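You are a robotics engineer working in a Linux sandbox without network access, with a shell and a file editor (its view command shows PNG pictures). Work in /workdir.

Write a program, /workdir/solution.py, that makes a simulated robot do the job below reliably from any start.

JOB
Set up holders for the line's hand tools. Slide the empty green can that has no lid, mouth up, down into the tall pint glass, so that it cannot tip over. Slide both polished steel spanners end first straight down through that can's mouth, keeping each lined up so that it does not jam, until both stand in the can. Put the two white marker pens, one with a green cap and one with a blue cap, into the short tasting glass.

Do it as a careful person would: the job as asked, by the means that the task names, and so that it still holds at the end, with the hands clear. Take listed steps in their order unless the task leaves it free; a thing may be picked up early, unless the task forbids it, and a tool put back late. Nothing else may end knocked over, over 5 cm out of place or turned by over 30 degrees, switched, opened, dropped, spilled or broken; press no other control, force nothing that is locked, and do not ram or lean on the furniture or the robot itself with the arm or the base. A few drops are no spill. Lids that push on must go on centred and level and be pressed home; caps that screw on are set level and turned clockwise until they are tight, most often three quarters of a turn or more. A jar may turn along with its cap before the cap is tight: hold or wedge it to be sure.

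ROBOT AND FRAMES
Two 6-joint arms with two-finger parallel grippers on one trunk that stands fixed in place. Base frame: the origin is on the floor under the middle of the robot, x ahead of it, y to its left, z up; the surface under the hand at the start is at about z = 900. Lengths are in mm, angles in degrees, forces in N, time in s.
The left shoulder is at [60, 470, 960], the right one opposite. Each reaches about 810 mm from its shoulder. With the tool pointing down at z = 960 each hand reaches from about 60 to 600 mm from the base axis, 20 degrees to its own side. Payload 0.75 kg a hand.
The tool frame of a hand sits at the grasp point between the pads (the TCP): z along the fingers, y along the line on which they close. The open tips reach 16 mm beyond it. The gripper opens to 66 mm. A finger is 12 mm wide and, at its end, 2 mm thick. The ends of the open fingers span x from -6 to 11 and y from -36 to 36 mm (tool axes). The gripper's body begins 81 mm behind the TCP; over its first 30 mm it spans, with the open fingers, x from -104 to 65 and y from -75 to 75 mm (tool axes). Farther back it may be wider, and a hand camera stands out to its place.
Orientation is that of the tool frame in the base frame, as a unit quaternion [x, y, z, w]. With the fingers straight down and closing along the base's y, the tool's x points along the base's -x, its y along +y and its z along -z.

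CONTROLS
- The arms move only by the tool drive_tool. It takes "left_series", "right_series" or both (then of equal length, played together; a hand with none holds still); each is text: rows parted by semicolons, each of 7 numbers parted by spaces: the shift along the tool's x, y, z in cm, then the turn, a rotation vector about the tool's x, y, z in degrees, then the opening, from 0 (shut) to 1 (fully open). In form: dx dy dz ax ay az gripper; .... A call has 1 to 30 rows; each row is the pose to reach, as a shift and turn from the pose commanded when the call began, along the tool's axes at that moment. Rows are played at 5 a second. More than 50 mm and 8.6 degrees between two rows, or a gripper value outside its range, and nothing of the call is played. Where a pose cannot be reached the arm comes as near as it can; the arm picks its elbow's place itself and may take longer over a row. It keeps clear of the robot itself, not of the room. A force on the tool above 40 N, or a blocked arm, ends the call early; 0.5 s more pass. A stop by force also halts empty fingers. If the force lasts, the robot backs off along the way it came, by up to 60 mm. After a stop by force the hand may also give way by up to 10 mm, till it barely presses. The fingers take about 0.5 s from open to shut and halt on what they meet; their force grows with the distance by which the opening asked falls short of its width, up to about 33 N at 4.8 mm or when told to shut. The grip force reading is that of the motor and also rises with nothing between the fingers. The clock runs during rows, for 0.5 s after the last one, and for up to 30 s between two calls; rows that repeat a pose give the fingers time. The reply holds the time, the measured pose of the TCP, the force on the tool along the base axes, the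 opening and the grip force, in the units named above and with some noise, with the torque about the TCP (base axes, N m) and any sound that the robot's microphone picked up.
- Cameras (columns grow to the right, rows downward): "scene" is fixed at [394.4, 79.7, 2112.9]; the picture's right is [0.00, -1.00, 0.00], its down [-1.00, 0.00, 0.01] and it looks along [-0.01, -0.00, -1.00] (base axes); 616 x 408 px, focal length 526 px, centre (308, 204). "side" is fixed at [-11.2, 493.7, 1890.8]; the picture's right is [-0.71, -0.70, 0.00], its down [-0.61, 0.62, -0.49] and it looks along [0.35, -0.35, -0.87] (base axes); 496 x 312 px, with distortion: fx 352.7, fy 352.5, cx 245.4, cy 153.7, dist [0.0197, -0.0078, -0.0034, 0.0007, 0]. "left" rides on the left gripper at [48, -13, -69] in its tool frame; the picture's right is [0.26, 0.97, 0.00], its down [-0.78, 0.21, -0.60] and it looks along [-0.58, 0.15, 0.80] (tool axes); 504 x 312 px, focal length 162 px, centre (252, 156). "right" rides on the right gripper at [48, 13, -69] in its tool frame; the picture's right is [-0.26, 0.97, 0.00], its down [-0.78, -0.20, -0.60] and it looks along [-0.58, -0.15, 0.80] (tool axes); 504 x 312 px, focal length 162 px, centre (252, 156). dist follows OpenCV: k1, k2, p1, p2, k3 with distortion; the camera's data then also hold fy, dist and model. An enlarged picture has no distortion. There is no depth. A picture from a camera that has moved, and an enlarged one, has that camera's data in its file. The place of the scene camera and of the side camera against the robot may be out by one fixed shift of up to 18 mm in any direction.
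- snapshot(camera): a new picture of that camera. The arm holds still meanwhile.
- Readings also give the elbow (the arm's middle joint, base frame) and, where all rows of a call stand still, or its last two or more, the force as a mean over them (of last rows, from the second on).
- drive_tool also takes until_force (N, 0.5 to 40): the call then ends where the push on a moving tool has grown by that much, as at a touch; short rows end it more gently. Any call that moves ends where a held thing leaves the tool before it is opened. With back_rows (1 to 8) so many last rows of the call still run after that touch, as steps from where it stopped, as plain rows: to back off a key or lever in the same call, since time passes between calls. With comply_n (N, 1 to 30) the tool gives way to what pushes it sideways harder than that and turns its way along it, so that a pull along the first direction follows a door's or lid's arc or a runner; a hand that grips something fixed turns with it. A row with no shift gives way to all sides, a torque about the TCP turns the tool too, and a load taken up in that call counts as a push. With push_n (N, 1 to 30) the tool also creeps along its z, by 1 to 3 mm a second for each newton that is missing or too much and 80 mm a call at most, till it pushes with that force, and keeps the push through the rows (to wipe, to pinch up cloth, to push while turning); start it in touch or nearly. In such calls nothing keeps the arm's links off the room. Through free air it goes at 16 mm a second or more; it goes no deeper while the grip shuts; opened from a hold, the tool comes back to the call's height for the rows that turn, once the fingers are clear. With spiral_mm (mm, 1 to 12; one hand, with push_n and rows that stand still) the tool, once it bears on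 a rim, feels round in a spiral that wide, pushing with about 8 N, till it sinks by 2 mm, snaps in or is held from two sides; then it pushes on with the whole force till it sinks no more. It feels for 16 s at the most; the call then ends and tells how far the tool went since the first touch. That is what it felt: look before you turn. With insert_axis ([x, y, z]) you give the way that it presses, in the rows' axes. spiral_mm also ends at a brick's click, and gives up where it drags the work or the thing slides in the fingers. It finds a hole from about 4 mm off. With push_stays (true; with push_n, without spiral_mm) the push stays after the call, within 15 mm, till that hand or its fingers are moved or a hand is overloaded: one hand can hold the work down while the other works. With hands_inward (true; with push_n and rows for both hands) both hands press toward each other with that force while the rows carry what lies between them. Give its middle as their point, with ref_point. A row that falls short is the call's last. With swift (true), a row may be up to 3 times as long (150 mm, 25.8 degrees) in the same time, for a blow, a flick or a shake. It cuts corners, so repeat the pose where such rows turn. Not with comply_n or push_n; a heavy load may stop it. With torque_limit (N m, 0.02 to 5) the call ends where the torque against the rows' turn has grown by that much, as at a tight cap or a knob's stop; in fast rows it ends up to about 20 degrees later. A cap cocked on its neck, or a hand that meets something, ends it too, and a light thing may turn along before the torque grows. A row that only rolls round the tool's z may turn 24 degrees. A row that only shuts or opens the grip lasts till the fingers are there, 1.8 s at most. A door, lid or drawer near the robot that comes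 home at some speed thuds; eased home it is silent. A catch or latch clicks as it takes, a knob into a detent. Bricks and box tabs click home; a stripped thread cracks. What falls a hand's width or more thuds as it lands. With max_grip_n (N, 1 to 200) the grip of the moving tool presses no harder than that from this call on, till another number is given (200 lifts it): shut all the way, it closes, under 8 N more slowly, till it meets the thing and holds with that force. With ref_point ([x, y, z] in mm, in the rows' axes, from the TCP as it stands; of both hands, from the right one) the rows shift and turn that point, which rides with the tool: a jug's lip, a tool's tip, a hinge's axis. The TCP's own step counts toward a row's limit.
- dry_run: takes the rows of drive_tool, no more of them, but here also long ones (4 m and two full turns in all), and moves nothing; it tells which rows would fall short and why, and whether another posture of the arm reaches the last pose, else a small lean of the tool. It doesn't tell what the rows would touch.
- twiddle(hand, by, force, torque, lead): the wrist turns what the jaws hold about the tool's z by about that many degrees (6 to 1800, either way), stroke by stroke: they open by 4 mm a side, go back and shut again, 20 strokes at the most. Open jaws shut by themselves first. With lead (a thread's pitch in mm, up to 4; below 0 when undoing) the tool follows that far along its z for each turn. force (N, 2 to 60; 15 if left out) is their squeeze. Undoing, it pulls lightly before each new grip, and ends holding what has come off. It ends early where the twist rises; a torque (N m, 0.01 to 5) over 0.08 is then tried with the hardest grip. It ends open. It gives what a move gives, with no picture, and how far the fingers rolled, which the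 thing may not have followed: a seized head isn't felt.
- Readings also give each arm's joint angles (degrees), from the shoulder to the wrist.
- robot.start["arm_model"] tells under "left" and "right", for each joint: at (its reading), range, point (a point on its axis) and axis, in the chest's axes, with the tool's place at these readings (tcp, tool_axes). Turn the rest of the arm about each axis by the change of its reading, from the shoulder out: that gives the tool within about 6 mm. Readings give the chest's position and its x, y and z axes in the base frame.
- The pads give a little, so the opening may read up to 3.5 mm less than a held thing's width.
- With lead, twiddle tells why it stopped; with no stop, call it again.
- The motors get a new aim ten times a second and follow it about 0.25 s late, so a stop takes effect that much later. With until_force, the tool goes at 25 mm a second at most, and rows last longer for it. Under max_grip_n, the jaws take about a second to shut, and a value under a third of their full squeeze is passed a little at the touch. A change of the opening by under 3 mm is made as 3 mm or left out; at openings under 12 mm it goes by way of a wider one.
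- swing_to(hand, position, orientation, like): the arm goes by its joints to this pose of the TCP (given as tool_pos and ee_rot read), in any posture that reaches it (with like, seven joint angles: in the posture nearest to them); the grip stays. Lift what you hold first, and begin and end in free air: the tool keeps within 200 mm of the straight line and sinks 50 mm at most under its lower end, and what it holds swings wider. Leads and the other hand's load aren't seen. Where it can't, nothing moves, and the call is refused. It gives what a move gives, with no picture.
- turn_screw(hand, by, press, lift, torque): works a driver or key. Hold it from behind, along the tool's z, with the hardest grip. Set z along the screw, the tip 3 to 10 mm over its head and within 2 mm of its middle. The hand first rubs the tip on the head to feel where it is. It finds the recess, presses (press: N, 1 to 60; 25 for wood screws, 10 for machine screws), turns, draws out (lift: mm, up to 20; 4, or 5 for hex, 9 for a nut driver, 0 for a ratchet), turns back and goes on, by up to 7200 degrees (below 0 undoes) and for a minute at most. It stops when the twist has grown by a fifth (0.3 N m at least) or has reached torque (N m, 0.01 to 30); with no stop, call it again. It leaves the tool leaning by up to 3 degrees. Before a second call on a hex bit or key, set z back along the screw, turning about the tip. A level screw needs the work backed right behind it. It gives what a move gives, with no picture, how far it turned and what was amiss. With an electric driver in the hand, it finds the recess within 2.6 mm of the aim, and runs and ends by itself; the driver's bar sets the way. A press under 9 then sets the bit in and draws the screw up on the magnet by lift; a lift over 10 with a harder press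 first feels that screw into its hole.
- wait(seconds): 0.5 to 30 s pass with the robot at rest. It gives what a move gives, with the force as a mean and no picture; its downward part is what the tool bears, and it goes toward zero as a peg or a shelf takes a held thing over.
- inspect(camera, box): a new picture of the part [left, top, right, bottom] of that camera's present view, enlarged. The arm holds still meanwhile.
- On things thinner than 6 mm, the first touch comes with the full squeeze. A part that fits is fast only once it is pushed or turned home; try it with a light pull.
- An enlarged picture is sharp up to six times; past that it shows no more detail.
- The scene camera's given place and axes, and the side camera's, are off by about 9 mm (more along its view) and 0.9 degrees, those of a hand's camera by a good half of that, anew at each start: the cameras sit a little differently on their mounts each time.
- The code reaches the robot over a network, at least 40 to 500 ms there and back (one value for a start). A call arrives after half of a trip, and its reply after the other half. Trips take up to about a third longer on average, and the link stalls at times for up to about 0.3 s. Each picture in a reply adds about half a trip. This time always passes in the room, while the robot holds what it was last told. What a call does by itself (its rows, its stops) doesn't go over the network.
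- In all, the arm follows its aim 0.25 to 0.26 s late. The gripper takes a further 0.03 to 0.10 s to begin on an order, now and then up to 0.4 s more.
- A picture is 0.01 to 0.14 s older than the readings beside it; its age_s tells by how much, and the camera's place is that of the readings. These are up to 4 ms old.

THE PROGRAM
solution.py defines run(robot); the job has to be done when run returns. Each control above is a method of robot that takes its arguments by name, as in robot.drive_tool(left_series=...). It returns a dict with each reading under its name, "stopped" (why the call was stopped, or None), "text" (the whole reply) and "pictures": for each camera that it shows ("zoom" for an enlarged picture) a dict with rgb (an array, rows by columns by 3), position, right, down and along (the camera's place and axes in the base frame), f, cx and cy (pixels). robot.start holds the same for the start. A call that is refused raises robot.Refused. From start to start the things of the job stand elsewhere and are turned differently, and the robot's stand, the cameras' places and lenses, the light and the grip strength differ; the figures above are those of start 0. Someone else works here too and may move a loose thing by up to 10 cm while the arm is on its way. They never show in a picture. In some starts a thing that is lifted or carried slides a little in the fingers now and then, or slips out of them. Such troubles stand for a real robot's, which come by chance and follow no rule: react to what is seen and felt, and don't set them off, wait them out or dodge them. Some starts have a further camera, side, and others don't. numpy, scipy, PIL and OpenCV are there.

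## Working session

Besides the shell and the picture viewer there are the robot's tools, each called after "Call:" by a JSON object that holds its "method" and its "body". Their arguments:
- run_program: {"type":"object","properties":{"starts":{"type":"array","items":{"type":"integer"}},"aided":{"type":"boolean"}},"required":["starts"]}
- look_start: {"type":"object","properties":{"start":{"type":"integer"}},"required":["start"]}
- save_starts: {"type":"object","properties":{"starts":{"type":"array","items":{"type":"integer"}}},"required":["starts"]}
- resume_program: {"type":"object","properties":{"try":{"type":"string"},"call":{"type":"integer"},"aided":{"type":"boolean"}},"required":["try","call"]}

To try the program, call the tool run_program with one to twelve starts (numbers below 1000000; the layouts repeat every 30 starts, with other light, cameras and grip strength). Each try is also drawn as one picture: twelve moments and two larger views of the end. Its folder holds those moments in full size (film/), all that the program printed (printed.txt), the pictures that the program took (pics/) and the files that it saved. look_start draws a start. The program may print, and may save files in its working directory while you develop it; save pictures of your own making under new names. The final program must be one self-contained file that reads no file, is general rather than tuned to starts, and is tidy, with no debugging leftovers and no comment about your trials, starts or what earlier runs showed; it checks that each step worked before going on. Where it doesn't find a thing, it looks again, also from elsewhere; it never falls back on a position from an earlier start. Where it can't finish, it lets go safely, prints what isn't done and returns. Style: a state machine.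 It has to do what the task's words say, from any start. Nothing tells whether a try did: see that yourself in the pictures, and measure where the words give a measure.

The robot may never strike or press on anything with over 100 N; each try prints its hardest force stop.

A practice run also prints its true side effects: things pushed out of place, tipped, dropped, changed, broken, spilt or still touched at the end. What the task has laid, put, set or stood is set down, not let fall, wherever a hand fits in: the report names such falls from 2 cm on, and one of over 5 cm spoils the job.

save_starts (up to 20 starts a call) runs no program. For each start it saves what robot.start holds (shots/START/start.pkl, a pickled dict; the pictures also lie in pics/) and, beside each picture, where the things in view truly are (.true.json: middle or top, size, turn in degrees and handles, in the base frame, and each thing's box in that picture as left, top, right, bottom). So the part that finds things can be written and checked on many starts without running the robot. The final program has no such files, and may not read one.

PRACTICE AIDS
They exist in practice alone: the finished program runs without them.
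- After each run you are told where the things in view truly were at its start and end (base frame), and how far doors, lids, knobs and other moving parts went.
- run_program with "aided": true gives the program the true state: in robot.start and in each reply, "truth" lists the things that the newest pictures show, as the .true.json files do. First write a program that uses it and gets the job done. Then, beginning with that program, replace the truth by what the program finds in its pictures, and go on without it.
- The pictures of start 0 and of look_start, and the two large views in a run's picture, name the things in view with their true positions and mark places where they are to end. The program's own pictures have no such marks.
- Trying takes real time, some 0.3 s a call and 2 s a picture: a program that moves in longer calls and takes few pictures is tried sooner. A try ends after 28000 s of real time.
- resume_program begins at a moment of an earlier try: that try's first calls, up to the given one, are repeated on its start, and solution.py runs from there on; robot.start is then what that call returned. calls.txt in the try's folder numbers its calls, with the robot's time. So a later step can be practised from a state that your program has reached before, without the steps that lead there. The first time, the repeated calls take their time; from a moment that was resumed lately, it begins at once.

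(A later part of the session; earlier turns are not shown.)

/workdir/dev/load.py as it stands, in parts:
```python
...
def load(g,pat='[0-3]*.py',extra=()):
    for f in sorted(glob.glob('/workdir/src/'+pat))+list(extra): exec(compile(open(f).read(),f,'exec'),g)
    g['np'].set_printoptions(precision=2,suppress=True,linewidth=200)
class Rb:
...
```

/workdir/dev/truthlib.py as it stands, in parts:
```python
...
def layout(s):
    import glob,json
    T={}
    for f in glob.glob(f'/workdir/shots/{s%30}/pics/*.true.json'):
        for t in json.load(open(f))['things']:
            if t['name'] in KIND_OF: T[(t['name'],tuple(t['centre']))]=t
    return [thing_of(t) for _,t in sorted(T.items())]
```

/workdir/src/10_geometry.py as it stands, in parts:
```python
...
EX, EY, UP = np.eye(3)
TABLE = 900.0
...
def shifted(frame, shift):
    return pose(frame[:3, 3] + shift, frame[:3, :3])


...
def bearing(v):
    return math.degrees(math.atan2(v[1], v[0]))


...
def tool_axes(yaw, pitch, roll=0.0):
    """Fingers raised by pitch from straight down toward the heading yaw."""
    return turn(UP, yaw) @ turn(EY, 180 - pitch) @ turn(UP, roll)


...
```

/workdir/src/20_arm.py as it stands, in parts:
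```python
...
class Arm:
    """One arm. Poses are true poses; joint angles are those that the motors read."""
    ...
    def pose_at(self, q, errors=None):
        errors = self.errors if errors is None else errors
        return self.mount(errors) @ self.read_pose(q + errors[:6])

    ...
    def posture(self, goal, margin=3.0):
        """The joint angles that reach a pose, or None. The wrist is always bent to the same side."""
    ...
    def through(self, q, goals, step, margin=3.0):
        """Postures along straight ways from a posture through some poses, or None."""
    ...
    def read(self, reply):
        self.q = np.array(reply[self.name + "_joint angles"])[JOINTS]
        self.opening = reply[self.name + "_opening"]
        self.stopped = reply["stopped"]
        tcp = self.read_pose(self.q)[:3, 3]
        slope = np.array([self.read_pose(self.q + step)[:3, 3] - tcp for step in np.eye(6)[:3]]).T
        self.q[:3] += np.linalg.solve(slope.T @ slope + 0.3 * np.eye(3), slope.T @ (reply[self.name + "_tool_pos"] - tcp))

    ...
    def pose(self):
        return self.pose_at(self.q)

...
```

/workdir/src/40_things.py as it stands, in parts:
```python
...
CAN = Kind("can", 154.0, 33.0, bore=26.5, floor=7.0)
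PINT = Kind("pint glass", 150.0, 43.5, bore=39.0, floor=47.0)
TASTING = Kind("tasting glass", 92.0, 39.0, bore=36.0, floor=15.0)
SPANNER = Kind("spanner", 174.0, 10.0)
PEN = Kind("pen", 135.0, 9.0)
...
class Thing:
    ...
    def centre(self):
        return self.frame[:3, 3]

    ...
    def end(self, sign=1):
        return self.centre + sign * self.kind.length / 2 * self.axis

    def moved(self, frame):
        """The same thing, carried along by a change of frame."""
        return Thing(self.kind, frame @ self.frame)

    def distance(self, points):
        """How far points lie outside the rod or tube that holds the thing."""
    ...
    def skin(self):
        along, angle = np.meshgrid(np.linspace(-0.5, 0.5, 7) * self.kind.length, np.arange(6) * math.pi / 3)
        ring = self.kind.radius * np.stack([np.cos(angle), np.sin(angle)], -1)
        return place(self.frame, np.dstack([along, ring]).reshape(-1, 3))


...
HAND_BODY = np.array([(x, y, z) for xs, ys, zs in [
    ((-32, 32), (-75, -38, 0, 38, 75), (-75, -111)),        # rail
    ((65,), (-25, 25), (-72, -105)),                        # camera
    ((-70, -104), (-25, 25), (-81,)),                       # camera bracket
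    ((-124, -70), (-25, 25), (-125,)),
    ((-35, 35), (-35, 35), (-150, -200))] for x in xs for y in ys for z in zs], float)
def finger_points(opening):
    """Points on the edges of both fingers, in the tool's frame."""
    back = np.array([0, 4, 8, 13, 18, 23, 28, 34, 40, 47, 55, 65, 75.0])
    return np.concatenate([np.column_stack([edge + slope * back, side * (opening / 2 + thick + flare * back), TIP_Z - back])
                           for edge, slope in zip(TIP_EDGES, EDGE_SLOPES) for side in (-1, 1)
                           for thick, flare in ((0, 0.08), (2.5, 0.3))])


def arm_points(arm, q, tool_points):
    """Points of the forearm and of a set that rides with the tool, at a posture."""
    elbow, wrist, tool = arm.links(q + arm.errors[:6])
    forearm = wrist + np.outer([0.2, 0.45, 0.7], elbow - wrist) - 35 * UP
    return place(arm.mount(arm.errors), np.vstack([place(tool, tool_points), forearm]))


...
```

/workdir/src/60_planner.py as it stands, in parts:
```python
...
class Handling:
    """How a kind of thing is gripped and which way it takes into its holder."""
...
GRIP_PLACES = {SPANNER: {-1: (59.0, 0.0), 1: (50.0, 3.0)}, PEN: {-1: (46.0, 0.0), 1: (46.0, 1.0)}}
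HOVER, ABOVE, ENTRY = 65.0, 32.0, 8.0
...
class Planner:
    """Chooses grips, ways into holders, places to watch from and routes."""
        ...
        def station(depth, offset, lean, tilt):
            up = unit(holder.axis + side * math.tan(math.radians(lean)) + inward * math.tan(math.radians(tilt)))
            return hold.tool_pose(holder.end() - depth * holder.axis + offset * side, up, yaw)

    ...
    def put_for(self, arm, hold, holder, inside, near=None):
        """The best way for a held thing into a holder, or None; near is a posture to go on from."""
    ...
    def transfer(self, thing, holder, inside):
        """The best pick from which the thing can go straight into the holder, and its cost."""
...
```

```bash
cd /workdir && cat src/60_planner.py
```

```text
# ---------------------------------------------------------------- planning

@dataclass(frozen=True)
class Handling:
    """How a kind of thing is gripped and which way it takes into its holder."""
    widths: tuple       # the opening that shows a good grip
    force: float
    mass: float
    release: dict       # the opening that lets it go, by the end that is on top
    first: tuple        # half way down and at the floor: (sideways offset of the foot, lean) ...
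    second: tuple       # ... and the same where one stands in the holder already


HANDLING = {
    CAN: Handling((53.0, 63.0), 4.5, 0.02, {1: 66}, ((0, 0), (0, 0)), ()),
    SPANNER: Handling((7.0, 20.0), 200, 0.08, {-1: 28, 1: 38}, ((0, 0), (0, 6)), ((7, 0), (14, 1))),
    PEN: Handling((12.0, 23.0), 20, 0.02, {-1: 32, 1: 32}, ((-3, 0), (-4, 15)), ((17, 0), (19, 3))),
}
GRIP_PLACES = {SPANNER: {-1: (59.0, 0.0), 1: (50.0, 3.0)}, PEN: {-1: (46.0, 0.0), 1: (46.0, 1.0)}}
HOVER, ABOVE, ENTRY = 65.0, 32.0, 8.0


@dataclass
class Pick:
    cost: float
    way: list               # poses: hover, near, grasp
    lift: np.ndarray        # pose
    width: float
    hold: Hold
    arm: Arm = None
    hover: np.ndarray = None    # posture


@dataclass
class Put:
    yaw: float
    above: np.ndarray       # posture
    way: list               # poses: above, entry, half way, end
    drop: float
    cost: float


def rod_picks(thing, inward):
    """Ways to take a lying spanner or pen from above, near one of its ends."""
    rolls = (0, -8, 8, -16, 16) if thing.kind is PEN else (0,)
    for top, flip, tilt, roll, skew in itertools.product((-1, 1), (0, 180), range(-32, 41, 8), rolls, (0, -10, 10)):
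        reach, dislike = GRIP_PLACES[thing.kind][top]
        spot = thing.centre + top * reach * thing.axis
        yaw = bearing(-top * thing.axis) + skew
        axes = turn(heading(yaw), roll) @ tool_axes(yaw, tilt, 180 + flip)
        width = 31.0 if abs(roll) > 10 else 38.0
        tips = np.array([(x, y * (width / 2 + 2.5), TIP_Z) for x in TIP_EDGES for y in (-1, 1)]) - TIP
        depth = (spot[2] - TABLE - 1.0 + (tips @ axes[2]).min()) / -axes[2, 2]
        grasp = pose(spot - axes @ (TIP - depth * UP), axes)
        hold = Hold(thing.moved(pose(spot, turn(UP, skew)) @ pose(-spot)), grasp, top)
        cost = dislike + flip / 120 + (tilt / 24) ** 2 + (roll / 10) ** 2 + abs(skew) / 5
        for back in (0, 30):
            hover = shifted(grasp, HOVER * UP + back * inward)
            yield Pick(cost + back / 60, [hover, shifted(grasp, 20 * UP), grasp], hover, width, hold)


def can_picks(can, inward):
    """Ways to take the can by its body. Only deep in the fingers is the gap wide enough, so they come over its neck."""
    if can.upright:
        fronts, beyond = [(abs(off) / 30, heading(bearing(-inward) + off)) for off in range(-45, 46, 15)], 31
    else:
        fronts, beyond = [(0.0, -UP)], 27
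    for (dislike, front), side, pitch in itertools.product(fronts, (1, 0), (74, 82, 90, 98)):
        front = axes_along(can.axis, front)[:, 2]
        axes = np.column_stack([front, np.cross(can.axis, front), can.axis]) @ tool_axes(0, pitch, 0 if side else 180)
        edge = axes @ [-EDGE_SLOPES[side], 0, 1]
        corner = can.end() - 35 * can.axis + beyond * edge / (edge @ front)
        grasp = pose(corner - axes @ [TIP_EDGES[side], 0, TIP_Z], axes)
        near = shifted(grasp, 48 * can.axis)
        yield Pick(dislike + (1 - side) * 2 + ((pitch - 86) / 10) ** 2, [shifted(near, -85 * front), near, grasp],
                   shifted(grasp, HOVER * UP), 66.0, Hold(can, grasp, 1))


class Planner:
    """Chooses grips, ways into holders, places to watch from and routes."""

    def __init__(self, arms, bench):
        self.arms, self.bench = arms, bench

    def clearance(self, points, ignore=()):
        near = [thing.distance(points).min() for thing in self.bench.things if thing not in ignore]
        return min(near + [points[:, 2].min() - TABLE])

    def rate(self, pick, arm, thing):
        """Fills in how an arm does a pick and what that adds to its cost; tells whether it can."""
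        hover, near, grasp = pick.way
        q = arm.posture(grasp)
        back = q is not None and arm.through(q, [near, hover], 40)
        up = back and arm.through(q, [pick.lift], 40)
        if not up:
            return False
        fingers = np.vstack([place(at, finger_points(pick.width)) for at in (near, grasp)])
        room = min([other.distance(fingers).min() for other in self.bench.things if other is not thing] + [99])
        points = np.vstack([arm_points(arm, p, HAND_BODY) for p in [q] + back + up])
        space = self.clearance(np.vstack([points, place(hover, finger_points(66))]))
        pick.arm, pick.hover = arm, back[-1]
        pick.cost += (1.5 * max(arm.strain(q), arm.strain(back[0])) + 0.3 * arm.strain(pick.hover)
                      + max(0, (12 - room) / 4) ** 2 + max(0, (25 - space) / 10) ** 2 + self.bench.risk(points))
        return room > 3 and space > 7

    def picks(self, thing):
        """The picks that one arm or the other can do, the cheapest first."""
        waiting = []
        for arm in self.arms:
            inward = heading(bearing(arm.shoulder - thing.centre))
            waiting += [(pick, arm) for pick in (can_picks if thing.kind is CAN else rod_picks)(thing, inward)]
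        rated = []
        for pick, arm in sorted(waiting, key=lambda entry: entry[0].cost):
            while rated and rated[0].cost <= pick.cost:
                yield rated.pop(0)
            if self.rate(pick, arm, thing):
                bisect.insort(rated, pick, key=lambda pick: pick.cost)
        yield from rated

    def way_in(self, arm, hold, holder, inside, yaw, tilt):
        """Poses that take a held thing from above a holder down to its floor, and the height left to fall."""
        kind, handling = hold.thing.kind, HANDLING[hold.thing.kind]
        if inside:
            top = inside[0].end(np.sign(inside[0].axis[2]))
            side, stations = heading(bearing(holder.end() - top)), handling.second
        else:
            side, stations = heading(yaw + (90 * arm.side if kind is PEN else 0)), handling.first
        inward = heading(bearing(arm.shoulder - holder.centre))

        def station(depth, offset, lean, tilt):
            up = unit(holder.axis + side * math.tan(math.radians(lean)) + inward * math.tan(math.radians(tilt)))
            return hold.tool_pose(holder.end() - depth * holder.axis + offset * side, up, yaw)

        floor = holder.kind.length - holder.kind.floor
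        dip = kind.radius * math.sin(math.radians(tilt))
        entry = stations[0][0] if kind is PEN else 0.3 * stations[0][0]
        way = [station(-ABOVE - dip, entry, 0, 1.3 * tilt), station(-ENTRY - dip, entry, 0, tilt),
               station(0.45 * floor, *stations[0], 0)]
        fingers = np.vstack([finger_points(np.mean(handling.widths)), finger_points(handling.release[hold.top])])
        for drop in range(0, 48, 2):
            end = station(floor - drop, *stations[1], 0)
            points = place(end, fingers)
            if min(thing.distance(points).min() for thing in [holder, *inside]) > 3:
                return way + [end], drop
        return None, None

    def put_for(self, arm, hold, holder, inside, near=None):
        """The best way for a held thing into a holder, or None; near is a posture to go on from."""
        radial = bearing(holder.centre - arm.shoulder)
        options = sorted((abs(off) / 25 + (tilt / 4) ** 2, radial + off, tilt)
                         for off in (0, -12, 12, -24, 24, -40, 40, -60, 60) for tilt in (0, 4, 8, 12, 17))
        best = None
        for cost, yaw, tilt in options:
            if best and cost >= best.cost:
                break
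            way, drop = self.way_in(arm, hold, holder, inside, yaw, tilt)
            q = arm.posture(way[0]) if way else None
            path = q is not None and arm.through(q, way[1:], 35)
            if not path:
                continue
            points = np.vstack([arm_points(arm, p, HAND_BODY) for p in path])
            space = self.clearance(points)
            total = (cost + drop / 8 + max(0, (drop - 12) / 2) ** 2 + max(map(arm.strain, path))
                     + 0.3 * arm.strain(q) + max(0, (25 - space) / 10) ** 2 + self.bench.risk(points))
            if near is not None:
                total += np.abs(q - near).max() / 15
            if space > 7 and (best is None or total < best.cost):
                best = Put(yaw, q, way, drop, total)
        return best

    def transfer(self, thing, holder, inside):
        """The best pick from which the thing can go straight into the holder, and its cost."""
        best, lowest, puts = None, math.inf, {}
        for pick in self.picks(thing):
            if pick.cost >= lowest:
                break
            key = (pick.arm.name, pick.hold.top, *np.round(pick.hold.up[[0, 2]], 1))
            if key not in puts:
                puts[key] = self.put_for(pick.arm, pick.hold, holder, inside)
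            if puts[key] and pick.cost + puts[key].cost < lowest:
                best, lowest = pick, pick.cost + puts[key].cost
        return best, lowest

    def lookout(self, arm, target, crossing, avoid, spare=()):
        """A posture from which a hand's camera sees a point from the side, well across the heading crossing."""
        radial = bearing(target - arm.shoulder)
        eye = (arm.camera @ nudge(arm.errors[12:]))[:3, 3]
        hand = np.vstack([HAND_BODY, finger_points(66)[::4]])
        options = []
        for off, dip, distance, roll in itertools.product(range(-45, 46, 15), (12, 22, 32), range(240, 521, 40), (-90, 90)):
            yaw = radial + off
            cost = distance / 50 + ((abs(wrap(yaw - crossing)) - 75) / 20) ** 2 + ((dip - 24) / 12) ** 2
            options.append((cost + sum(3 * (abs(wrap(yaw - used)) < 12) for used in spare), yaw, dip, distance, roll))
        best, lowest = None, math.inf
        for cost, yaw, dip, distance, roll in sorted(options):
            if cost >= lowest:
                break
            sight = tool_axes(yaw, 90 - dip, roll)
            axes = sight @ turn(EY, 12)
            q = arm.posture(pose(target - distance * sight[:, 2] - axes @ eye, axes))
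            if q is None:
                continue
            points = arm_points(arm, q, hand)
            line = target - np.outer(np.arange(90, distance, 20), sight[:, 2])
            gap = np.linalg.norm(points[:, None] - avoid, axis=2).min() if len(avoid) else 999
            total = cost + 0.3 * arm.strain(q) + self.bench.risk(points) + 5 * (self.clearance(line) < 25)
            if self.clearance(points) > 45 and gap > 90 and total < lowest:
                best, lowest = q, total
        return best

    def route(self, arm, goal, hold=None, avoid=()):
        """Postures by which an arm gets to a goal, lifted as far as it takes to keep well clear."""
        riders = np.vstack([HAND_BODY, finger_points(66)[::4]] + ([hold.thing.skin()] if hold else []))

        def leg(a, b):
            count = max(2, math.ceil(np.abs((b - a) / [3, 3, 3, 8, 6, 10]).max()))
            danger = 0.0
            for share in np.arange(1, count + 1) / count:
                points = arm_points(arm, a + (b - a) * share, riders)
                space = self.clearance(points)
                if len(avoid):
                    space = min(space, np.linalg.norm(points[:, None] - avoid, axis=2).min() - 30)
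                danger += max(0, (55 - space) / 25) ** 2 + 1000 * (space < 5) + self.bench.risk(points)
            return danger

        lifts = [np.array([0, -back, bend, 0, 0, 0]) for back, bend in ((0, 0), (8, 0), (16, 0), (28, 0), (20, 12), (36, 18))]
        starts = [(leg(arm.q, arm.q + lift) if lift.any() else 0, arm.q + lift) for lift in lifts]
        ends = [(leg(goal + lift, goal) if lift.any() else 0, goal + lift) for lift in lifts]
        routes = [(up + leg(a, b) + down + (arm.q - a + goal - b)[1] / 16, [a, b, goal])
                  for (up, a), (down, b) in itertools.product(starts, ends) if min(a[1], b[1]) > arm.limits[1, 0] + 5]
        danger, stops = min(routes, key=lambda route: route[0])
        if danger >= 1000:
            raise Trouble(f"no clear route for the {arm.name} arm")
        return [b for a, b in zip([arm.q] + stops, stops) if np.abs(b - a).max() > 0.01]
```

```bash
cd /workdir && for f in dev/harness.py dev/truthlib.py dev/load.py dev/mkcal.py dev/plantest.py dev/show.py dev/mont.py exp/e3.py exp/e7.py exp/e9.py; do echo "#### $f"; cat $f; done; ls runs
```

```text
#### dev/harness.py

import pickle,time
np.set_printoptions(precision=1,suppress=True,linewidth=200)
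class Spy:
    def __init__(s,robot):
        s.r=robot; s.start=robot.start; s.Refused=robot.Refused; s.truth=robot.start.get('truth'); s.last=robot.start; s.n=0
    def __getattr__(s,name):
        def call(**k):
            r=getattr(s.r,name)(**k); s.n+=1
            if r.get('truth'): s.truth=r['truth']
            s.last=r
            return r
        return call
def start_key(robot): return tuple(round(float(x),1) for x in robot.start['pictures']['scene']['position'])
def quick_cal(robot,arms,C):
    e=KNOWN_CAL.get(start_key(robot))
    if e is None: return False
    C.errors=np.array(e[0])
    for a,x in zip(arms,e[1:]):
        a.errors=np.array(x)
    return True
SHOTS=[]
def keep(label,view,robot,**more):
    SHOTS.append(dict(label=label,view=dict(view.__dict__),truth=robot.truth,**more))
    cv2.imwrite(f'v{len(SHOTS):02d}_{label}.png',view.rgb[...,::-1])
def dump(**more): pickle.dump(dict(shots=SHOTS,**more),open('log.pkl','wb'))
def true_of(robot,name): return [t for t in robot.truth if t['name']==name]
def go(a,p):
    a.swing([a.posture(p)])
def box(p,r): return np.array(p)+r*np.array(list(itertools.product((-1,1),repeat=3)))
def run(robot):
    try: experiment(Spy(robot))
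    finally: dump()
#### dev/truthlib.py

KIND_OF={'open can':CAN,'sample glass':PINT,'tasting glass':TASTING,'spanner':SPANNER,'rail spanner':SPANNER,'marker pen':PEN}
def thing_of(t):
    k=KIND_OF[t['name']]; c=t['centre']
    if k in (PINT,TASTING) or (k is CAN and c[2]>960): return Thing.standing(k,c,c[2]-k.length/2)
    return Thing.lying(k,c,t['yaw'])
def layout(s):
    import glob,json
    T={}
    for f in glob.glob(f'/workdir/shots/{s%30}/pics/*.true.json'):
        for t in json.load(open(f))['things']:
            if t['name'] in KIND_OF: T[(t['name'],tuple(t['centre']))]=t
    return [thing_of(t) for _,t in sorted(T.items())]
#### dev/load.py
import pickle,sys,glob,os
def load(g,pat='[0-3]*.py',extra=()):
    for f in sorted(glob.glob('/workdir/src/'+pat))+list(extra): exec(compile(open(f).read(),f,'exec'),g)
    g['np'].set_printoptions(precision=2,suppress=True,linewidth=200)
class Rb:
    class Refused(Exception): pass
    def __init__(s,k): s.start=pickle.load(open(f'/workdir/shots/{k%30}/start.pkl','rb'))
def mkview(g,d):
    v=g['View'].__new__(g['View']); v.__dict__.update(d); return v
#### dev/mkcal.py
"""collects calibrations of earlier runs into dev/cal.py (dev only)"""
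import pickle,glob,re,numpy as np
out={}
for f in sorted(glob.glob('/workdir/runs/*/log.pkl')):
    d=pickle.load(open(f,'rb'))
    if not isinstance(d,dict) or 'err' not in d: continue
    k=d.get('key')
    if k is None:
        s=int(re.search(r'start(\d+)',f).group(1))
        st=pickle.load(open(f'/workdir/shots/{s}/start.pkl','rb')); k=tuple(st['pictures']['scene']['position'])
    out[tuple(round(float(x),1) for x in k)]=[[round(float(x),4) for x in e] for e in d['err']]
open('/workdir/dev/cal.py','w').write('KNOWN_CAL='+repr(out)+'\n')
print(len(out))
#### dev/plantest.py
import sys,time; sys.path.insert(0,'/workdir/dev')
from load import *
load(globals(),pat='[0-46]*.py',extra=['/workdir/dev/truthlib.py'])
class B:
    def risk(s,p): return 0
for s in map(int,sys.argv[1:]) if len(sys.argv)>1 else range(30):
    r=Rb(s); arms=[Arm(r,'left'),Arm(r,'right')]; b=B(); b.things=layout(s); P=Planner(arms,b); o=f'{s:2d}'; t0=time.time()
    holder={CAN:[t for t in b.things if t.kind is PINT][0],PEN:[t for t in b.things if t.kind is TASTING][0]}
    for kind in (CAN,SPANNER,PEN):
        inside=[]
        for th in [t for t in b.things if t.kind is kind]:
            pick,c=P.transfer(th,holder[kind],inside)
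            b.things.remove(th)
            if pick is None: o+=f' |{kind.name[:3]} NONE'; continue
            put=P.put_for(pick.arm,pick.hold,holder[kind],inside); a=pick.arm
            other=arms[1-arms.index(a)]
            lo=P.lookout(other,holder[kind].end()+50*UP,put.yaw,arm_points(a,put.above,HAND_BODY))
            a.q=a.through(pick.hover,pick.way[1:]+[pick.lift],20)[-1]; rt=P.route(a,put.above,pick.hold); a.q=a.home
            pitch=180-angle_between(pick.hold.up,UP); tl=angle_between(place(put.way[1],pick.hold.up)-put.way[1][:3,3],UP)
            o+=f' |{kind.name[:3]} {a.name[0]}{pick.hold.top:+d}{"f" if pick.hold.up[0]>0 else ""} {pick.cost:.0f}+{put.cost:.0f} p{pitch:.0f} t{tl:.0f} y{wrap(put.yaw-bearing(holder[kind].centre-a.shoulder)):.0f} d{put.drop} r{len(rt)}'+(' NOLOOK' if lo is None else '')
            done=pick.hold.thing.moved(shifted(put.way[-1],-put.drop*UP)); b.things.append(done); inside.append(done)
            if kind is CAN: holder[SPANNER]=done
    print(o,f'{time.time()-t0:.0f}s',flush=True)
#### dev/show.py
import sys,glob,cv2; sys.path.insert(0,'/workdir/dev')
from mont import mont
# show.py RUNDIR glob cols scale [rot]
f=sorted(glob.glob(f'/workdir/runs/{sys.argv[1]}/{sys.argv[2]}')); 
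ims=[cv2.imread(x) for x in f]
if len(sys.argv)>5: ims=[i[::-1,::-1].copy() for i in ims]
mont(ims,int(sys.argv[3]),'/workdir/view/a.png',float(sys.argv[4]),[x.split('/')[-1][:-4] for x in f]); print(len(f))
#### dev/mont.py
import sys,cv2,numpy as np
def mont(files,cols,out,scale=1.0,labels=None):
    ims=[cv2.imread(f) if isinstance(f,str) else f for f in files]
    if scale!=1: ims=[cv2.resize(i,None,fx=scale,fy=scale,interpolation=cv2.INTER_CUBIC if scale>1 else cv2.INTER_AREA) for i in ims]
    h=max(i.shape[0] for i in ims);w=max(i.shape[1] for i in ims)
    rows=(len(ims)+cols-1)//cols
    M=np.zeros((rows*h,cols*w,3),np.uint8)
    for k,i in enumerate(ims):
        r,c=divmod(k,cols);M[r*h:r*h+i.shape[0],c*w:c*w+i.shape[1]]=i
        if labels: cv2.putText(M,str(labels[k]),(c*w+4,r*h+16),0,0.5,(0,255,255),1)
    cv2.imwrite(out,M)
#### exp/e3.py
import pickle,time
CAL=[((330,300,1130),-25,5,0),((330,200,1130),-45,20,75),((300,60,1130),-35,25,-70),((520,60,1170),-42,45,150),((560,250,1230),-5,60,-140),((480,280,1130),-45,25,0),((400,130,1130),-75,35,10),((380,330,1130),-20,0,-125)]
def run(robot):
    np.set_printoptions(precision=2,suppress=True,linewidth=200)
    arms=[Arm(robot,'left'),Arm(robot,'right')]; C=Cameras(robot,arms)
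    t=time.time(); ov=C.overview(); C.set_reference(ov); print('overview',time.time()-t)
    for a in arms:
        home=a.q.copy(); s=a.side; o=''
        for p,yaw,pitch,roll in CAL:
            q=a.postures(pose([p[0],p[1]*s,p[2]],tool_axes(yaw*s,pitch,roll*s)))
            a.swing(min(q,key=lambda q:abs(q-a.q).max())); m0=a.miss(); a.rest(); m1=a.miss()
            ok=C.sight(a); o+=f' {len(C.sightings[-1][3]) if ok else 0}({np.linalg.norm(m0):.1f},{np.linalg.norm(m1):.1f})'
        a.swing(home); print(a.name,o,round(time.time()-t))
    print(C.calibrate(),round(time.time()-t))
    pickle.dump(dict(ov=ov.moved(C.scene_frame()).__dict__,truth=robot.start['truth'],err=[C.errors]+[a.errors for a in arms],
        hands=[(a.name,q,raw.moved(a.camera_frame(q,raw.frame)).__dict__) for a,q,raw,_,_ in C.sightings]),open('log.pkl','wb'))
#### exp/e7.py

class B:
    def risk(s,p): return 0
def experiment(robot):
    arms=[Arm(robot,'left'),Arm(robot,'right')]; C=Cameras(robot,arms); assert quick_cal(robot,arms,C)
    b=B(); b.things=[thing_of(t) for t in robot.truth if t['name'] in KIND_OF]; P=Planner(arms,b)
    holder={CAN:[t for t in b.things if t.kind is PINT][0],PEN:[t for t in b.things if t.kind is TASTING][0]}
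    def travel(a,q,hold=None,avoid=()):
        a.swing(P.route(a,q,hold,avoid),0.7 if hold else 1.0); print('   swing',a.name,a.miss(),a.goal-a.q)
    def near(kind,c):
        ts=[t for t in robot.truth if KIND_OF.get(t['name']) is kind]
        t=min(ts,key=lambda t:np.linalg.norm(t['centre']-c),default=None)
        return t and f"true-pred {t['centre']-c} tilt {t.get('tilt')} ft {t['foot_top_z']}"
    for kind in (CAN,SPANNER,PEN):
        inside=[]; H=HANDLING[kind]
        for th in [t for t in b.things if t.kind is kind]:
            t0=time.time(); nm=kind.name[:3]
            pick,c=P.transfer(th,holder[kind],inside); a=pick.arm; other=arms[1-arms.index(a)]; hold=pick.hold
            def st(tag): print(' ',tag,'miss',a.miss(),'op',a.opening,'F',np.array(robot.last.get(a.name+'_ft_force',[0])),near(kind,hold.thing.moved(a.pose).centre),robot.n)
            def shot(tag,view): keep(nm+'_'+tag,view,robot,tool=a.pose,opening=a.opening,hold=hold.thing.frame,top=hold.top,kind=kind.name,holder=holder[kind].frame,grasp=pick.way[-1])
            print(nm,a.name,'top',hold.top,'pitch',180-angle_between(hold.up,UP))
            travel(a,pick.hover); a.rest(); shot('hover',C.hand_of(a)); shot('hoverscene',C.scene_of(box(th.centre,90)))
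            a.grip=pick.width/66
            a.glide(pick.way[1],step=12); m=a.miss(); n=robot.n; ok=a.settle(1.2,TIP); print('  settle',m,a.miss(),robot.n-n)
            a.glide(pick.way[-1],step=4); m=a.miss(); n=robot.n; a.settle(1.2,TIP,3);  print('  settle',m,a.miss(),robot.n-n)
            a.set_grip(0,H.force); hold=Hold(pick.hold.thing.moved(pick.way[-1]),a.pose,hold.top); shot('shut',C.hand_of(a)); st('shut')
            b.things.remove(th); a.load=H.mass
            a.glide(pick.lift,step=12); shot('lift',C.hand_of(a)); st('lift')
            put=P.put_for(a,hold,holder[kind],inside)
            travel(a,put.above,hold); a.rest()
            mouth=holder[kind].end()
            lo=P.lookout(other,mouth+55*UP,put.yaw,arm_points(a,put.above,HAND_BODY)); travel(other,lo,avoid=arm_points(a,a.q,HAND_BODY)); other.rest()
            span=np.vstack([box(mouth-20*UP,45),box(a.pose[:3,3],30)])
            shot('above',C.hand_of(other,span,6)); st('above'); shot('abovescene',C.scene_of(span))
            a.glide(put.way[1],step=8); a.settle(1.5,hold.foot); st('entry')
            a.glide(*put.way[2:],step=8); shot('end',C.hand_of(other,box(mouth,60),6)); st(f'end drop {put.drop}')
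            a.set_grip(H.release[hold.top]); a.load=0; shot('rel',C.hand_of(other,box(mouth,60),6)); st('rel')
            here=a.pose; back=heading(put.yaw+180)
            up=50 if kind is CAN else 14; a.glide(shifted(here,up*UP),step=7); a.grip=1.0; a.glide(shifted(here,(up+25)*UP+40*back),shifted(here,(up+40)*UP+70*back))
            done=hold.thing.moved(shifted(put.way[-1],-put.drop*UP)); b.things.append(done); inside.append(done)
            if kind is CAN: holder[SPANNER]=done
            travel(a,a.home,avoid=arm_points(other,other.q,HAND_BODY)); shot('done',C.hand_of(other,box(mouth,60),6)); print('  done',near(kind,done.centre))
            travel(other,other.home); shot('donescene',C.scene_of(box(mouth,60))); print('  time',round(time.time()-t0))
#### exp/e9.py

def experiment(robot):
    L,R=arms=[Arm(robot,'left'),Arm(robot,'right')]; C=Cameras(robot,arms); assert quick_cal(robot,arms,C)
    name='rail spanner' if true_of(robot,'open can')[0]['centre'][0]<400 else 'spanner'
    def sp(): return true_of(robot,name)[0]
    c=np.array(sp()['centre']); yaw=sp()['yaw']
    first=True
    tests=((0,80,0),(0,76.5,0),(0,73,0),(0,70,0),(12,76.5,0),(24,76.5,0),(-12,76.5,0),(0,76.5,6),(0,40,0),(0,25,0),(0,-45,0),(0,-68,0),(0,-73.5,0),(0,-78,0)) if name!='spanner' else ((0,50,0),(0,40,0),(0,25,0),(0,-45,0),(0,-68,0),(0,-73.5,0),(0,-78,0),(12,-73.5,0))
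    for tilt,reach,skew in tests:
        C.scene_of(box(c,100)); t=sp(); th=Thing.lying(SPANNER,t['centre'],t['yaw'])
        spot=th.centre-reach*th.axis; A=tool_axes(t['yaw']+skew,tilt,180); low=-2
        if name!='spanner': spot=spot+[-3,-1,0]
        tips=np.array([(x,0,TIP_Z) for x in TIP_EDGES])-TIP
        depth=(spot[2]-TABLE-low+(tips@A[2]).min())/-A[2,2]
        G=pose(spot-A@(TIP-depth*UP),A)
        if first: go(L,shifted(G,[0,0,80])); first=False
        L.grip=50/66; L.glide(shifted(G,[0,0,20])); L.settle(1.2,TIP); L.glide(G,step=4); r=''; o=0
        try:
            L.set_grip(0); o=L.opening; z1=L.pose[2,3]-G[2,3]+low; L.load=0.08; r='shut '
            L.glide(shifted(G,[0,0,45]),step=12); keep(f't{tilt}_r{reach}',C.hand_of(L),robot,tool=L.pose); t1=sp(); r+='lift '
            L.glide(shifted(G,[0,0,90]),shifted(G,[0,0,45]),step=45); L.wait(3); C.hand_of(L); t2=sp()
            r=f"tilt {t1['tilt']} -> {t2['tilt']} z {t2['centre'][2]-904.5} of {L.pose[2,3]-G[2,3]-z1+low:.1f} op {L.opening} yaw {wrap(t2['yaw']-t['yaw'])}"
            L.load=0; L.glide(shifted(G,[0,0,z1-low]),step=6)
        except Trouble as e: r+=' LOST'
        L.set_grip(50); L.glide(shifted(G,[0,0,40]))
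        print(tilt,reach,skew,'op',o,r,flush=True)
003_start0
004_start0
005_start0
005_start1
005_start2
006_start0
006_start6
007_start0
008_start0
009_start0
010_start0
010_start8
011_start6
012_start6
013_start6
014_start6
015_start6
016_start6
017_start6
018_start0
018_start6
```

View /workdir/start0/pics/000_scene.png

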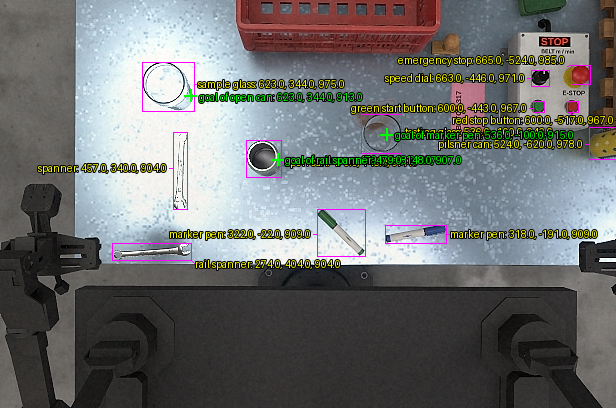

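```bash
cd /workdir && python - <<'E'
import re
p='src/60_planner.py'; s=open(p).read()
s=s.replace("SPANNER: Handling((7.0, 20.0), 200, 0.08, {-1: 28, 1: 38},","SPANNER: Handling((14.0, 32.0), 200, 0.08, {-1: 33, 1: 44},")
s=s.replace("GRIP_PLACES = {SPANNER: {-1: (59.0, 0.0), 1: (50.0, 3.0)}, PEN: {-1: (46.0, 0.0), 1: (46.0, 1.0)}}",
"GRIP_PLACES = {SPANNER: {-1: (76.5, 40.0), 1: (73.5, 50.0)}, PEN: {-1: (46.0, 38.0), 1: (46.0, 38.0)}}")
s=s.replace("""        reach, dislike = GRIP_PLACES[thing.kind][top]
""","""        reach, width = GRIP_PLACES[thing.kind][top]
""")
s=s.replace("""        width = 31.0 if abs(roll) > 10 else 38.0
""","""        width -= 7 * (abs(roll) > 10)
""")
s=s.replace("depth = (spot[2] - TABLE - 1.0 + (tips","depth = (spot[2] - TABLE - (1.0 if thing.kind is PEN else -2.0) + (tips")
s=s.replace("cost = dislike + flip / 120","cost = flip / 120")
s=s.replace("itertools.product((-1, 1), (0, 180), range(-32, 41, 8), rolls, (0, -10, 10))","itertools.product((-1, 1), (0, 180), range(-32, 41, 8), rolls, (0, -8, 8))")
open(p,'w').write(s)
E
(python dev/plantest.py $(seq 0 14) > /tmp/p1.txt &  python dev/plantest.py $(seq 15 29) > /tmp/p2.txt; wait); cat /tmp/p1.txt /tmp/p2.txt
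```

```text
 0 |can l+1 1+1 p82 t0 y-12 d0 r2 |spa l-1 0+0 p90 t0 y-12 d0 r2 |spa l+1 0+0 p90 t0 y-12 d0 r3 |pen r-1 0+0 p90 t0 y12 d0 r3 |pen r-1 0+0 p90 t0 y-12 d0 r3 1s
 1 |can l+1 1+1 p82 t0 y12 d0 r2 |spa l-1 0+0 p90 t0 y-12 d0 r2 |spa l-1 0+0 p90 t0 y-12 d0 r2 |pen r+1 0+0 p90 t0 y12 d0 r2 |pen r-1 0+0 p90 t0 y-12 d0 r2 1s
 2 |can l+1 1+1 p82 t0 y-12 d0 r3 |spa l-1 0+0 p90 t0 y-12 d0 r2 |spa l+1 2+0 p82 t0 y-12 d0 r3 |pen l+1 0+0 p90 t0 y12 d0 r3 |pen r+1 0+0 p90 t0 y-12 d0 r2 1s
 3 |can l+1 1+1 p82 t0 y12 d0 r2 |spa l-1 0+0 p90 t0 y-12 d0 r2 |spa l+1 0+0 p90 t0 y-12 d0 r3 |pen r-1 0+0 p90 t0 y12 d0 r2 |pen r-1 0+0 p90 t0 y-12 d0 r2 1s
 4 |can l+1 1+3 p90 t4 y-12 d0 r3 |spa l-1 0+3 p98 t4 y-12 d6 r2 |spa l-1 0+2 p98 t4 y12 d0 r2 |pen r-1 0+0 p74 t0 y12 d0 r2 |pen r-1 0+0 p90 t0 y-12 d0 r2 4s
 5 |can l+1 1+1 p82 t0 y12 d0 r2 |spa l-1 0+0 p90 t0 y-12 d0 r2 |spa l-1 0+0 p90 t0 y-12 d0 r2 |pen r-1 0+0 p90 t0 y12 d0 r3 |pen r-1 0+0 p90 t0 y-12 d0 r2 1s
 6 |can l+1 1+1 p82 t0 y-12 d0 r2 |spa l-1 0+0 p90 t0 y-12 d0 r2 |spa l-1 0+0 p90 t0 y-12 d0 r2 |pen r-1 0+0 p90 t0 y12 d0 r2 |pen r+1 0+0 p90 t0 y-12 d0 r2 1s
15 |can l+1 1+1 p82 t0 y12 d0 r2 |spa l-1 0+0 p90 t0 y-12 d0 r3 |spa l-1 0+0 p90 t0 y-12 d0 r2 |pen r-1 0+0 p90 t0 y12 d0 r2 |pen r-1 0+0 p90 t0 y-12 d0 r3 1s
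16 |can l+1 1+1 p82 t0 y-12 d0 r3 |spa l+1 0+0 p82 t0 y-12 d0 r3 |spa l-1 0+0 p90 t0 y-12 d0 r3 |pen l-1 0+0 p90 t0 y-12 d0 r2 |pen r-1 0+0 p90 t0 y-12 d0 r2 1s
17 |can l+1 1+3 p90 t4 y-12 d0 r2 |spa l-1 0+4 p98 t4 y12 d6 r2 |spa l-1 0+2 p106 t4 y12 d2 r2 |pen r+1 0+0 p90 t0 y12 d0 r2 |pen r-1 0+0 p90 t0 y-12 d0 r3 4sTraceback (most recent call last):
  File "/workdir/dev/plantest.py", line 18, in <module>
    a.q=a.through(pick.hover,pick.way[1:]+[pick.lift],20)[-1]; rt=P.route(a,put.above,pick.hold); a.q=a.home
                                                                  ~~~~~~~^^^^^^^^^^^^^^^^^^^^^^^
  File "/workdir/src/60_planner.py", line 233, in route
    raise Trouble(f"no clear route for the {arm.name} arm")
Trouble: no clear route for the left arm
Traceback (most recent call last):
  File "/workdir/dev/plantest.py", line 18, in <module>
    a.q=a.through(pick.hover,pick.way[1:]+[pick.lift],20)[-1]; rt=P.route(a,put.above,pick.hold); a.q=a.home
                                                                  ~~~~~~~^^^^^^^^^^^^^^^^^^^^^^^
  File "/workdir/src/60_planner.py", line 233, in route
    raise Trouble(f"no clear route for the {arm.name} arm")
Trouble: no clear route for the left arm
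```

```bash
cd /workdir && cat > /tmp/t.py <<'E'
import sys; sys.path.insert(0,'/workdir/dev')
from load import *
load(globals(),pat='[0-46]*.py',extra=['/workdir/dev/truthlib.py'])
for s in (7,18):
    print(s,[(t.kind.name[:3],t.centre[:2].round(),round(bearing(t.axis))) for t in layout(s)])
E
python /tmp/t.py
```

```text
7 [('pen', array([373.,   1.]), -88), ('pen', array([ 462., -245.]), 175), ('can', array([478.,  25.]), 0), ('spa', array([320., 309.]), 138), ('pin', array([635., 180.]), 0), ('spa', array([444., 201.]), -95), ('tas', array([ 601., -177.]), 0)]
18 [('pen', array([ 365., -214.]), 151), ('pen', array([ 491., -172.]), -114), ('can', array([419.,  22.]), 0), ('spa', array([293., 220.]), 60), ('pin', array([651., 218.]), 0), ('spa', array([471., 340.]), 14), ('tas', array([637., -44.]), 0)]
```

```bash
cd /workdir && cat > /tmp/t.py <<'E'
import sys; sys.path.insert(0,'/workdir/dev')
from load import *
load(globals(),pat='[0-46]*.py',extra=['/workdir/dev/truthlib.py'])
class B:
    def risk(s,p): return 0
s=7
r=Rb(s); arms=[Arm(r,'left'),Arm(r,'right')]; b=B(); b.things=layout(s); P=Planner(arms,b)
holder={CAN:[t for t in b.things if t.kind is PINT][0],PEN:[t for t in b.things if t.kind is TASTING][0]}
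for kind in (CAN,SPANNER):
    inside=[]
    for th in [t for t in b.things if t.kind is kind]:
        pick,c=P.transfer(th,holder[kind],inside); b.things.remove(th)
        put=P.put_for(pick.arm,pick.hold,holder[kind],inside); a=pick.arm
        q=a.through(pick.hover,pick.way[1:]+[pick.lift],20)[-1]
        print(kind.name,pick.hold.top,q,put.above)
        riders = np.vstack([HAND_BODY, finger_points(66)[::4],pick.hold.thing.skin()])
        for qq in (q,put.above):
            pts=arm_points(a,qq,riders); print([(t.kind.name[:3],round(t.distance(pts).min()),t.distance(pts).argmin()) for t in b.things],pts[:,2].min())
        done=pick.hold.thing.moved(shifted(put.way[-1],-put.drop*UP)); b.things.append(done); inside.append(done)
        if kind is CAN: holder[SPANNER]=done
E
python /tmp/t.py
```

```text
can 1 [  40.66   19.31   90.17  116.33   23.48 -121.43] [ 22.16  22.44  62.62  52.1   21.02 -52.54]
[('pen', 86, np.int64(101)), ('pen', 235, np.int64(66)), ('spa', 184, np.int64(39)), ('pin', 96, np.int64(18)), ('spa', 84, np.int64(87)), ('tas', 169, np.int64(73))] 965.0000000000001
[('pen', 303, np.int64(101)), ('pen', 439, np.int64(101)), ('spa', 275, np.int64(110)), ('pin', 33, np.int64(87)), ('spa', 228, np.int64(94)), ('tas', 305, np.int64(66))] 1082.0000000000002
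spanner -1 [33.87  6.46 97.67 -0.   75.87 -8.13] [ 21.14  18.36  57.56  52.58  22.42 -50.39]
[('pen', 163, np.int64(45)), ('pen', 427, np.int64(26)), ('pin', 117, np.int64(29)), ('spa', 67, np.int64(50)), ('tas', 342, np.int64(28)), ('can', 115, np.int64(29))] 960.8397459621555
[('pen', 348, np.int64(72)), ('pen', 480, np.int64(72)), ('pin', 88, np.int64(79)), ('spa', 282, np.int64(79)), ('tas', 341, np.int64(107)), ('can', 36, np.int64(79))] 1133.0000000000002
spanner -1 [ 25.97  15.95  84.41   0.    79.64 110.97] [ 32.38  17.84  58.35 -53.05  22.24  50.9 ]
[('pen', 85, np.int64(100)), ('pen', 350, np.int64(100)), ('pin', 84, np.int64(10)), ('tas', 290, np.int64(72)), ('can', 95, np.int64(10)), ('spa', 127, np.int64(10))] 960.8397459621552
[('pen', 347, np.int64(79)), ('pen', 480, np.int64(72)), ('pin', 87, np.int64(86)), ('tas', 341, np.int64(72)), ('can', 35, np.int64(86)), ('spa', 5, np.int64(107))] 1133.0
```

```bash
cd /workdir && python - <<'E'
p='src/60_planner.py'; s=open(p).read()
s=s.replace("""        way = [station(-ABOVE - dip, entry, 0, 1.3 * tilt),""","""        over = max([ABOVE] + [thing.skin()[:, 2].max() - holder.end()[2] + 20 for thing in inside])
        way = [station(-over - dip, entry, 0, 1.3 * tilt),""")
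open(p,'w').write(s)
E
(python dev/plantest.py $(seq 0 14) > /tmp/p1.txt &  python dev/plantest.py $(seq 15 29) > /tmp/p2.txt; wait); cat /tmp/p1.txt /tmp/p2.txt | sed 's/ 0+0 p90 t0 y-\?12 d0//g'
```

```text
 0 |can l+1 1+1 p82 t0 y-12 d0 r2 |spa l-1 r2 |spa l+1 r3 |pen r-1 r3 |pen r-1 r2 1s
 1 |can l+1 1+1 p82 t0 y12 d0 r2 |spa l-1 r2 |spa l-1 r2 |pen r+1 r2 |pen r-1 r2 1s
 2 |can l+1 1+1 p82 t0 y-12 d0 r3 |spa l-1 r2 |spa l+1 2+0 p82 t0 y-12 d0 r3 |pen l+1 r3 |pen r+1 0+1 p90 t0 y-12 d0 r1 1s
 3 |can l+1 1+1 p82 t0 y12 d0 r2 |spa l-1 r2 |spa l+1 r3 |pen r-1 r2 |pen r-1 r2 1s
 4 |can l+1 1+3 p90 t4 y-12 d0 r3 |spa l-1 0+3 p98 t4 y-12 d6 r2 |spa l-1 0+2 p106 t4 y-12 d2 r2 |pen r-1 0+0 p74 t0 y12 d0 r2 |pen r-1 r2 4s
 5 |can l+1 1+1 p82 t0 y12 d0 r2 |spa l-1 r2 |spa l-1 r2 |pen r-1 r3 |pen r-1 r2 1s
 6 |can l+1 1+1 p82 t0 y-12 d0 r2 |spa l-1 r2 |spa l-1 r2 |pen r-1 r2 |pen r+1 r2 1s
 7 |can l+1 1+1 p82 t0 y-12 d0 r2 |spa l-1 r2 |spa l+1 0+1 p90 t0 y12 d0 r3 |pen r+1 0+0 p82 t0 y12 d0 r2 |pen r+1 r2 1s
 8 |can l+1 1+1 p82 t0 y-12 d0 r2 |spa l-1 0+1 p98 t0 y-12 d6 r2 |spa l-1 3+6 p74 t8 y12 d0 r3 |pen r+1 0+1 p90 t0 y12 d0 r2 |pen r+1 2+1 p90 t0 y12 d0 r1 2s
 9 |can l+1 1+1 p82 t0 y-12 d0 r2 |spa l-1 0+1 p90 t0 y-12 d0 r2 |spa l+1 0+1 p90 t0 y12 d0 r2 |pen r-1 r2 |pen r+1 r3 1s
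10 |can l+1 1+1 p82 t0 y-12 d0 r2 |spa l-1 r2 |spa l+1 r3 |pen r-1 r2 |pen r+1 r2 1s
11 |can l+1 1+1 p82 t0 y-12 d0 r3 |spa l+1 0+0 p74 t0 y0 d0 r2 |spa l-1 r2 |pen r-1 r2 |pen r-1 r2 1s
12 |can l+1 1+1 p82 t0 y-12 d0 r3 |spa l-1 r2 |spa l-1 r3 |pen r+1 r2 |pen r-1 r2 1s
13 |can l+1 1+1 p82 t0 y12 d0 r3 |spa l-1 r2 |spa l-1 r3 |pen r+1 r2 |pen r+1 r3 1s
14 |can l+1 1+1 p82 t0 y12 d0 r3 |spa l-1 r2 |spa l-1 r2 |pen l+1 0+5 p98 t4 y-12 d0 r2 |pen r+1 1+0 p90 t0 y-12 d0 r2 3s
15 |can l+1 1+1 p82 t0 y12 d0 r2 |spa l-1 r3 |spa l-1 r2 |pen r-1 r2 |pen r-1 r3 1s
16 |can l+1 1+1 p82 t0 y-12 d0 r3 |spa l+1 0+0 p82 t0 y-12 d0 r3 |spa l-1 r3 |pen l-1 r2 |pen r-1 r1 1s
17 |can l+1 1+3 p90 t4 y-12 d0 r2 |spa l-1 0+4 p98 t4 y12 d6 r2 |spa l-1 0+3 p106 t4 y12 d2 r2 |pen r+1 r2 |pen r-1 r2 5s
18 |can l+1 1+1 p82 t0 y-12 d0 r2 |spa l-1 r2 |spa l+1 0+1 p90 t0 y-12 d0 r3 |pen r-1 r2 |pen r+1 r1 1s
19 |can l+1 1+1 p82 t0 y-12 d0 r2 |spa l-1 r2 |spa l-1 r3 |pen r+1 0+0 p82 t0 y12 d0 r2 |pen r+1 1+0 p90 t0 y-12 d0 r3 1s
20 |can l+1 1+1 p82 t0 y-12 d0 r2 |spa l-1 r2 |spa l+1 r2 |pen r-1 r2 |pen r-1 4+1 p82 t0 y12 d0 r3 1s
21 |can l+1 1+2 p90 t0 y12 d0 r3 |spa l-1 0+2 p98 t4 y-12 d6 r2 |spa l+1 0+2 p98 t4 y12 d2 r3 |pen r+1 r2 |pen r+1 r2 4s
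22 |can l+1 1+1 p82 t0 y12 d0 r3 |spa l-1 r2 |spa l-1 r3 |pen r-1 r2 |pen r-1 r2 1s
23 |can l+1 1+1 p82 t0 y-12 d0 r2 |spa l-1 r2 |spa l-1 r2 |pen r-1 0+0 p82 t0 y12 d0 r2 |pen r+1 r3 1s
24 |can l+1 1+1 p82 t0 y-12 d0 r2 |spa l-1 r2 |spa l+1 r3 |pen l+1 r2 |pen r+1 0+0 p82 t0 y-12 d0 r1 1s
25 |can l+1 1+1 p82 t0 y12 d0 r2 |spa l-1 0+1 p90 t0 y-12 d0 r2 |spa l-1 0+2 p90 t4 y12 d0 r3 |pen r-1 r3 |pen r-1 r2 2s
26 |can l+1 1+1 p82 t0 y-12 d0 r2 |spa l-1 r2 |spa l+1 0+1 p90 t0 y12 d0 r3 |pen r-1 r3 |pen r-1 1+0 p106 t0 y-12 d0 r3 2s
27 |can l+1 1+1 p82 t0 y-12 d0 r2 |spa l-1 r2 |spa l-1 0+0 p98 t0 y-12 d0 r2 |pen r-1 r2 |pen r-1 r3 1s
28 |can l+1 1+2 p90 t0 y12 d0 r2 |spa l-1 0+2 p90 t4 y-12 d0 r2 |spa l+1 0+2 p98 t4 y12 d2 r2 |pen r-1 r2 |pen r-1 r2 4s
29 |can l+1 1+1 p82 t0 y12 d0 r2 |spa l-1 0+1 p90 t0 y12 d0 r2 |spa l+1 0+1 p90 t0 y-12 d0 r2 |pen r-1 r2 |pen r-1 0+0 p82 t0 y-12 d0 r3 1s
```

```bash
cd /workdir && cat > /tmp/t.py <<'E'
import sys; sys.path.insert(0,'/workdir/dev')
from load import *
load(globals(),pat='[0-46]*.py',extra=['/workdir/dev/truthlib.py'])
CAL=[((330,300,1130),-25,5,0),((330,200,1130),-45,20,75),((300,60,1130),-35,25,-70),((520,60,1170),-42,45,150),((560,250,1230),-5,60,-140),((480,280,1130),-45,25,0),((400,130,1130),-75,35,10),((380,330,1130),-20,0,-125)]
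r=Rb(0); a=Arm(r,'left'); print(a.limits.T, a.home)
last=a.home
for p,yaw,pitch,roll in CAL:
    q=a.posture(pose(p,tool_axes(yaw,pitch,roll)))
    if q is None: print(None); continue
    z=min(arm_points(a,last+(q-last)*u,np.vstack([HAND_BODY,finger_points(66)]))[:,2].min() for u in np.linspace(0,1,30))
    eye=(a.pose_at(q)@a.camera)
    print(q,round(z),eye[:3,3],eye[:3,3]+eye[:3,2]*(900-eye[2,3])/eye[2,2]); last=q
import glob
print([ (Rb(k).start['arm_model']['left']['point'][1],Rb(k).start['chest position'],Rb(k).start['left_tool_pos']) for k in range(4)])
E
python /tmp/t.py
```

```text
[[-175. -104.    2. -175. -105. -175.]
 [ 175.   70.  178.  175.  126.  175.]] [ -0.15 -19.33  90.84   0.1  108.9   -0.2 ]
[32.65 -9.65 87.44 -0.67 97.25  7.53] 1114 [ 275.78  310.52 1195.31] [531.49 257.81 900.  ]
[ 45.04  -7.84  87.75  -0.01  80.09 -74.96] 1103 [ 326.47  263.78 1186.89] [337.7 -69.2 900. ]
[ 64.74   9.24  68.31 -12.27  80.62  99.4 ] 1101 [ 244.76   38.39 1191.62] [517.2  147.82 900.  ]
[  41.65   29.59   36.85    0.27   68.57 -150.34] 1101 [ 525.25  102.95 1243.78] [492.66 -92.37 900.  ]
None
[ 19.91   5.64  73.11  10.54  78.55 -25.11] 1113 [ 419.14  321.94 1173.05] [824.3   38.93 900.  ]
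[ 36.49   5.61  76.52  22.25  70.58 -50.84] 1110 [ 374.47  206.37 1158.85] [ 614.99 -531.58  900.  ]
[ 23.66  -0.43  77.04   0.   103.39 128.66] 1095 [ 405.27  287.4  1199.73] [294.33 480.67 900.  ]
[([60.0, 470.0, 0.0], [0.2, 0.1, 959.8], [300.2, 470.4, 1158.0]), ([60.0, 470.0, 0.0], [0.0, 0.1, 959.9], [300.6, 470.5, 1157.7]), ([60.0, 470.0, 0.0], [-0.0, -0.0, 959.9], [300.4, 470.0, 1158.1]), ([60.0, 470.0, 0.0], [-0.0, 0.1, 959.9], [300.3, 470.1, 1158.3])]
```

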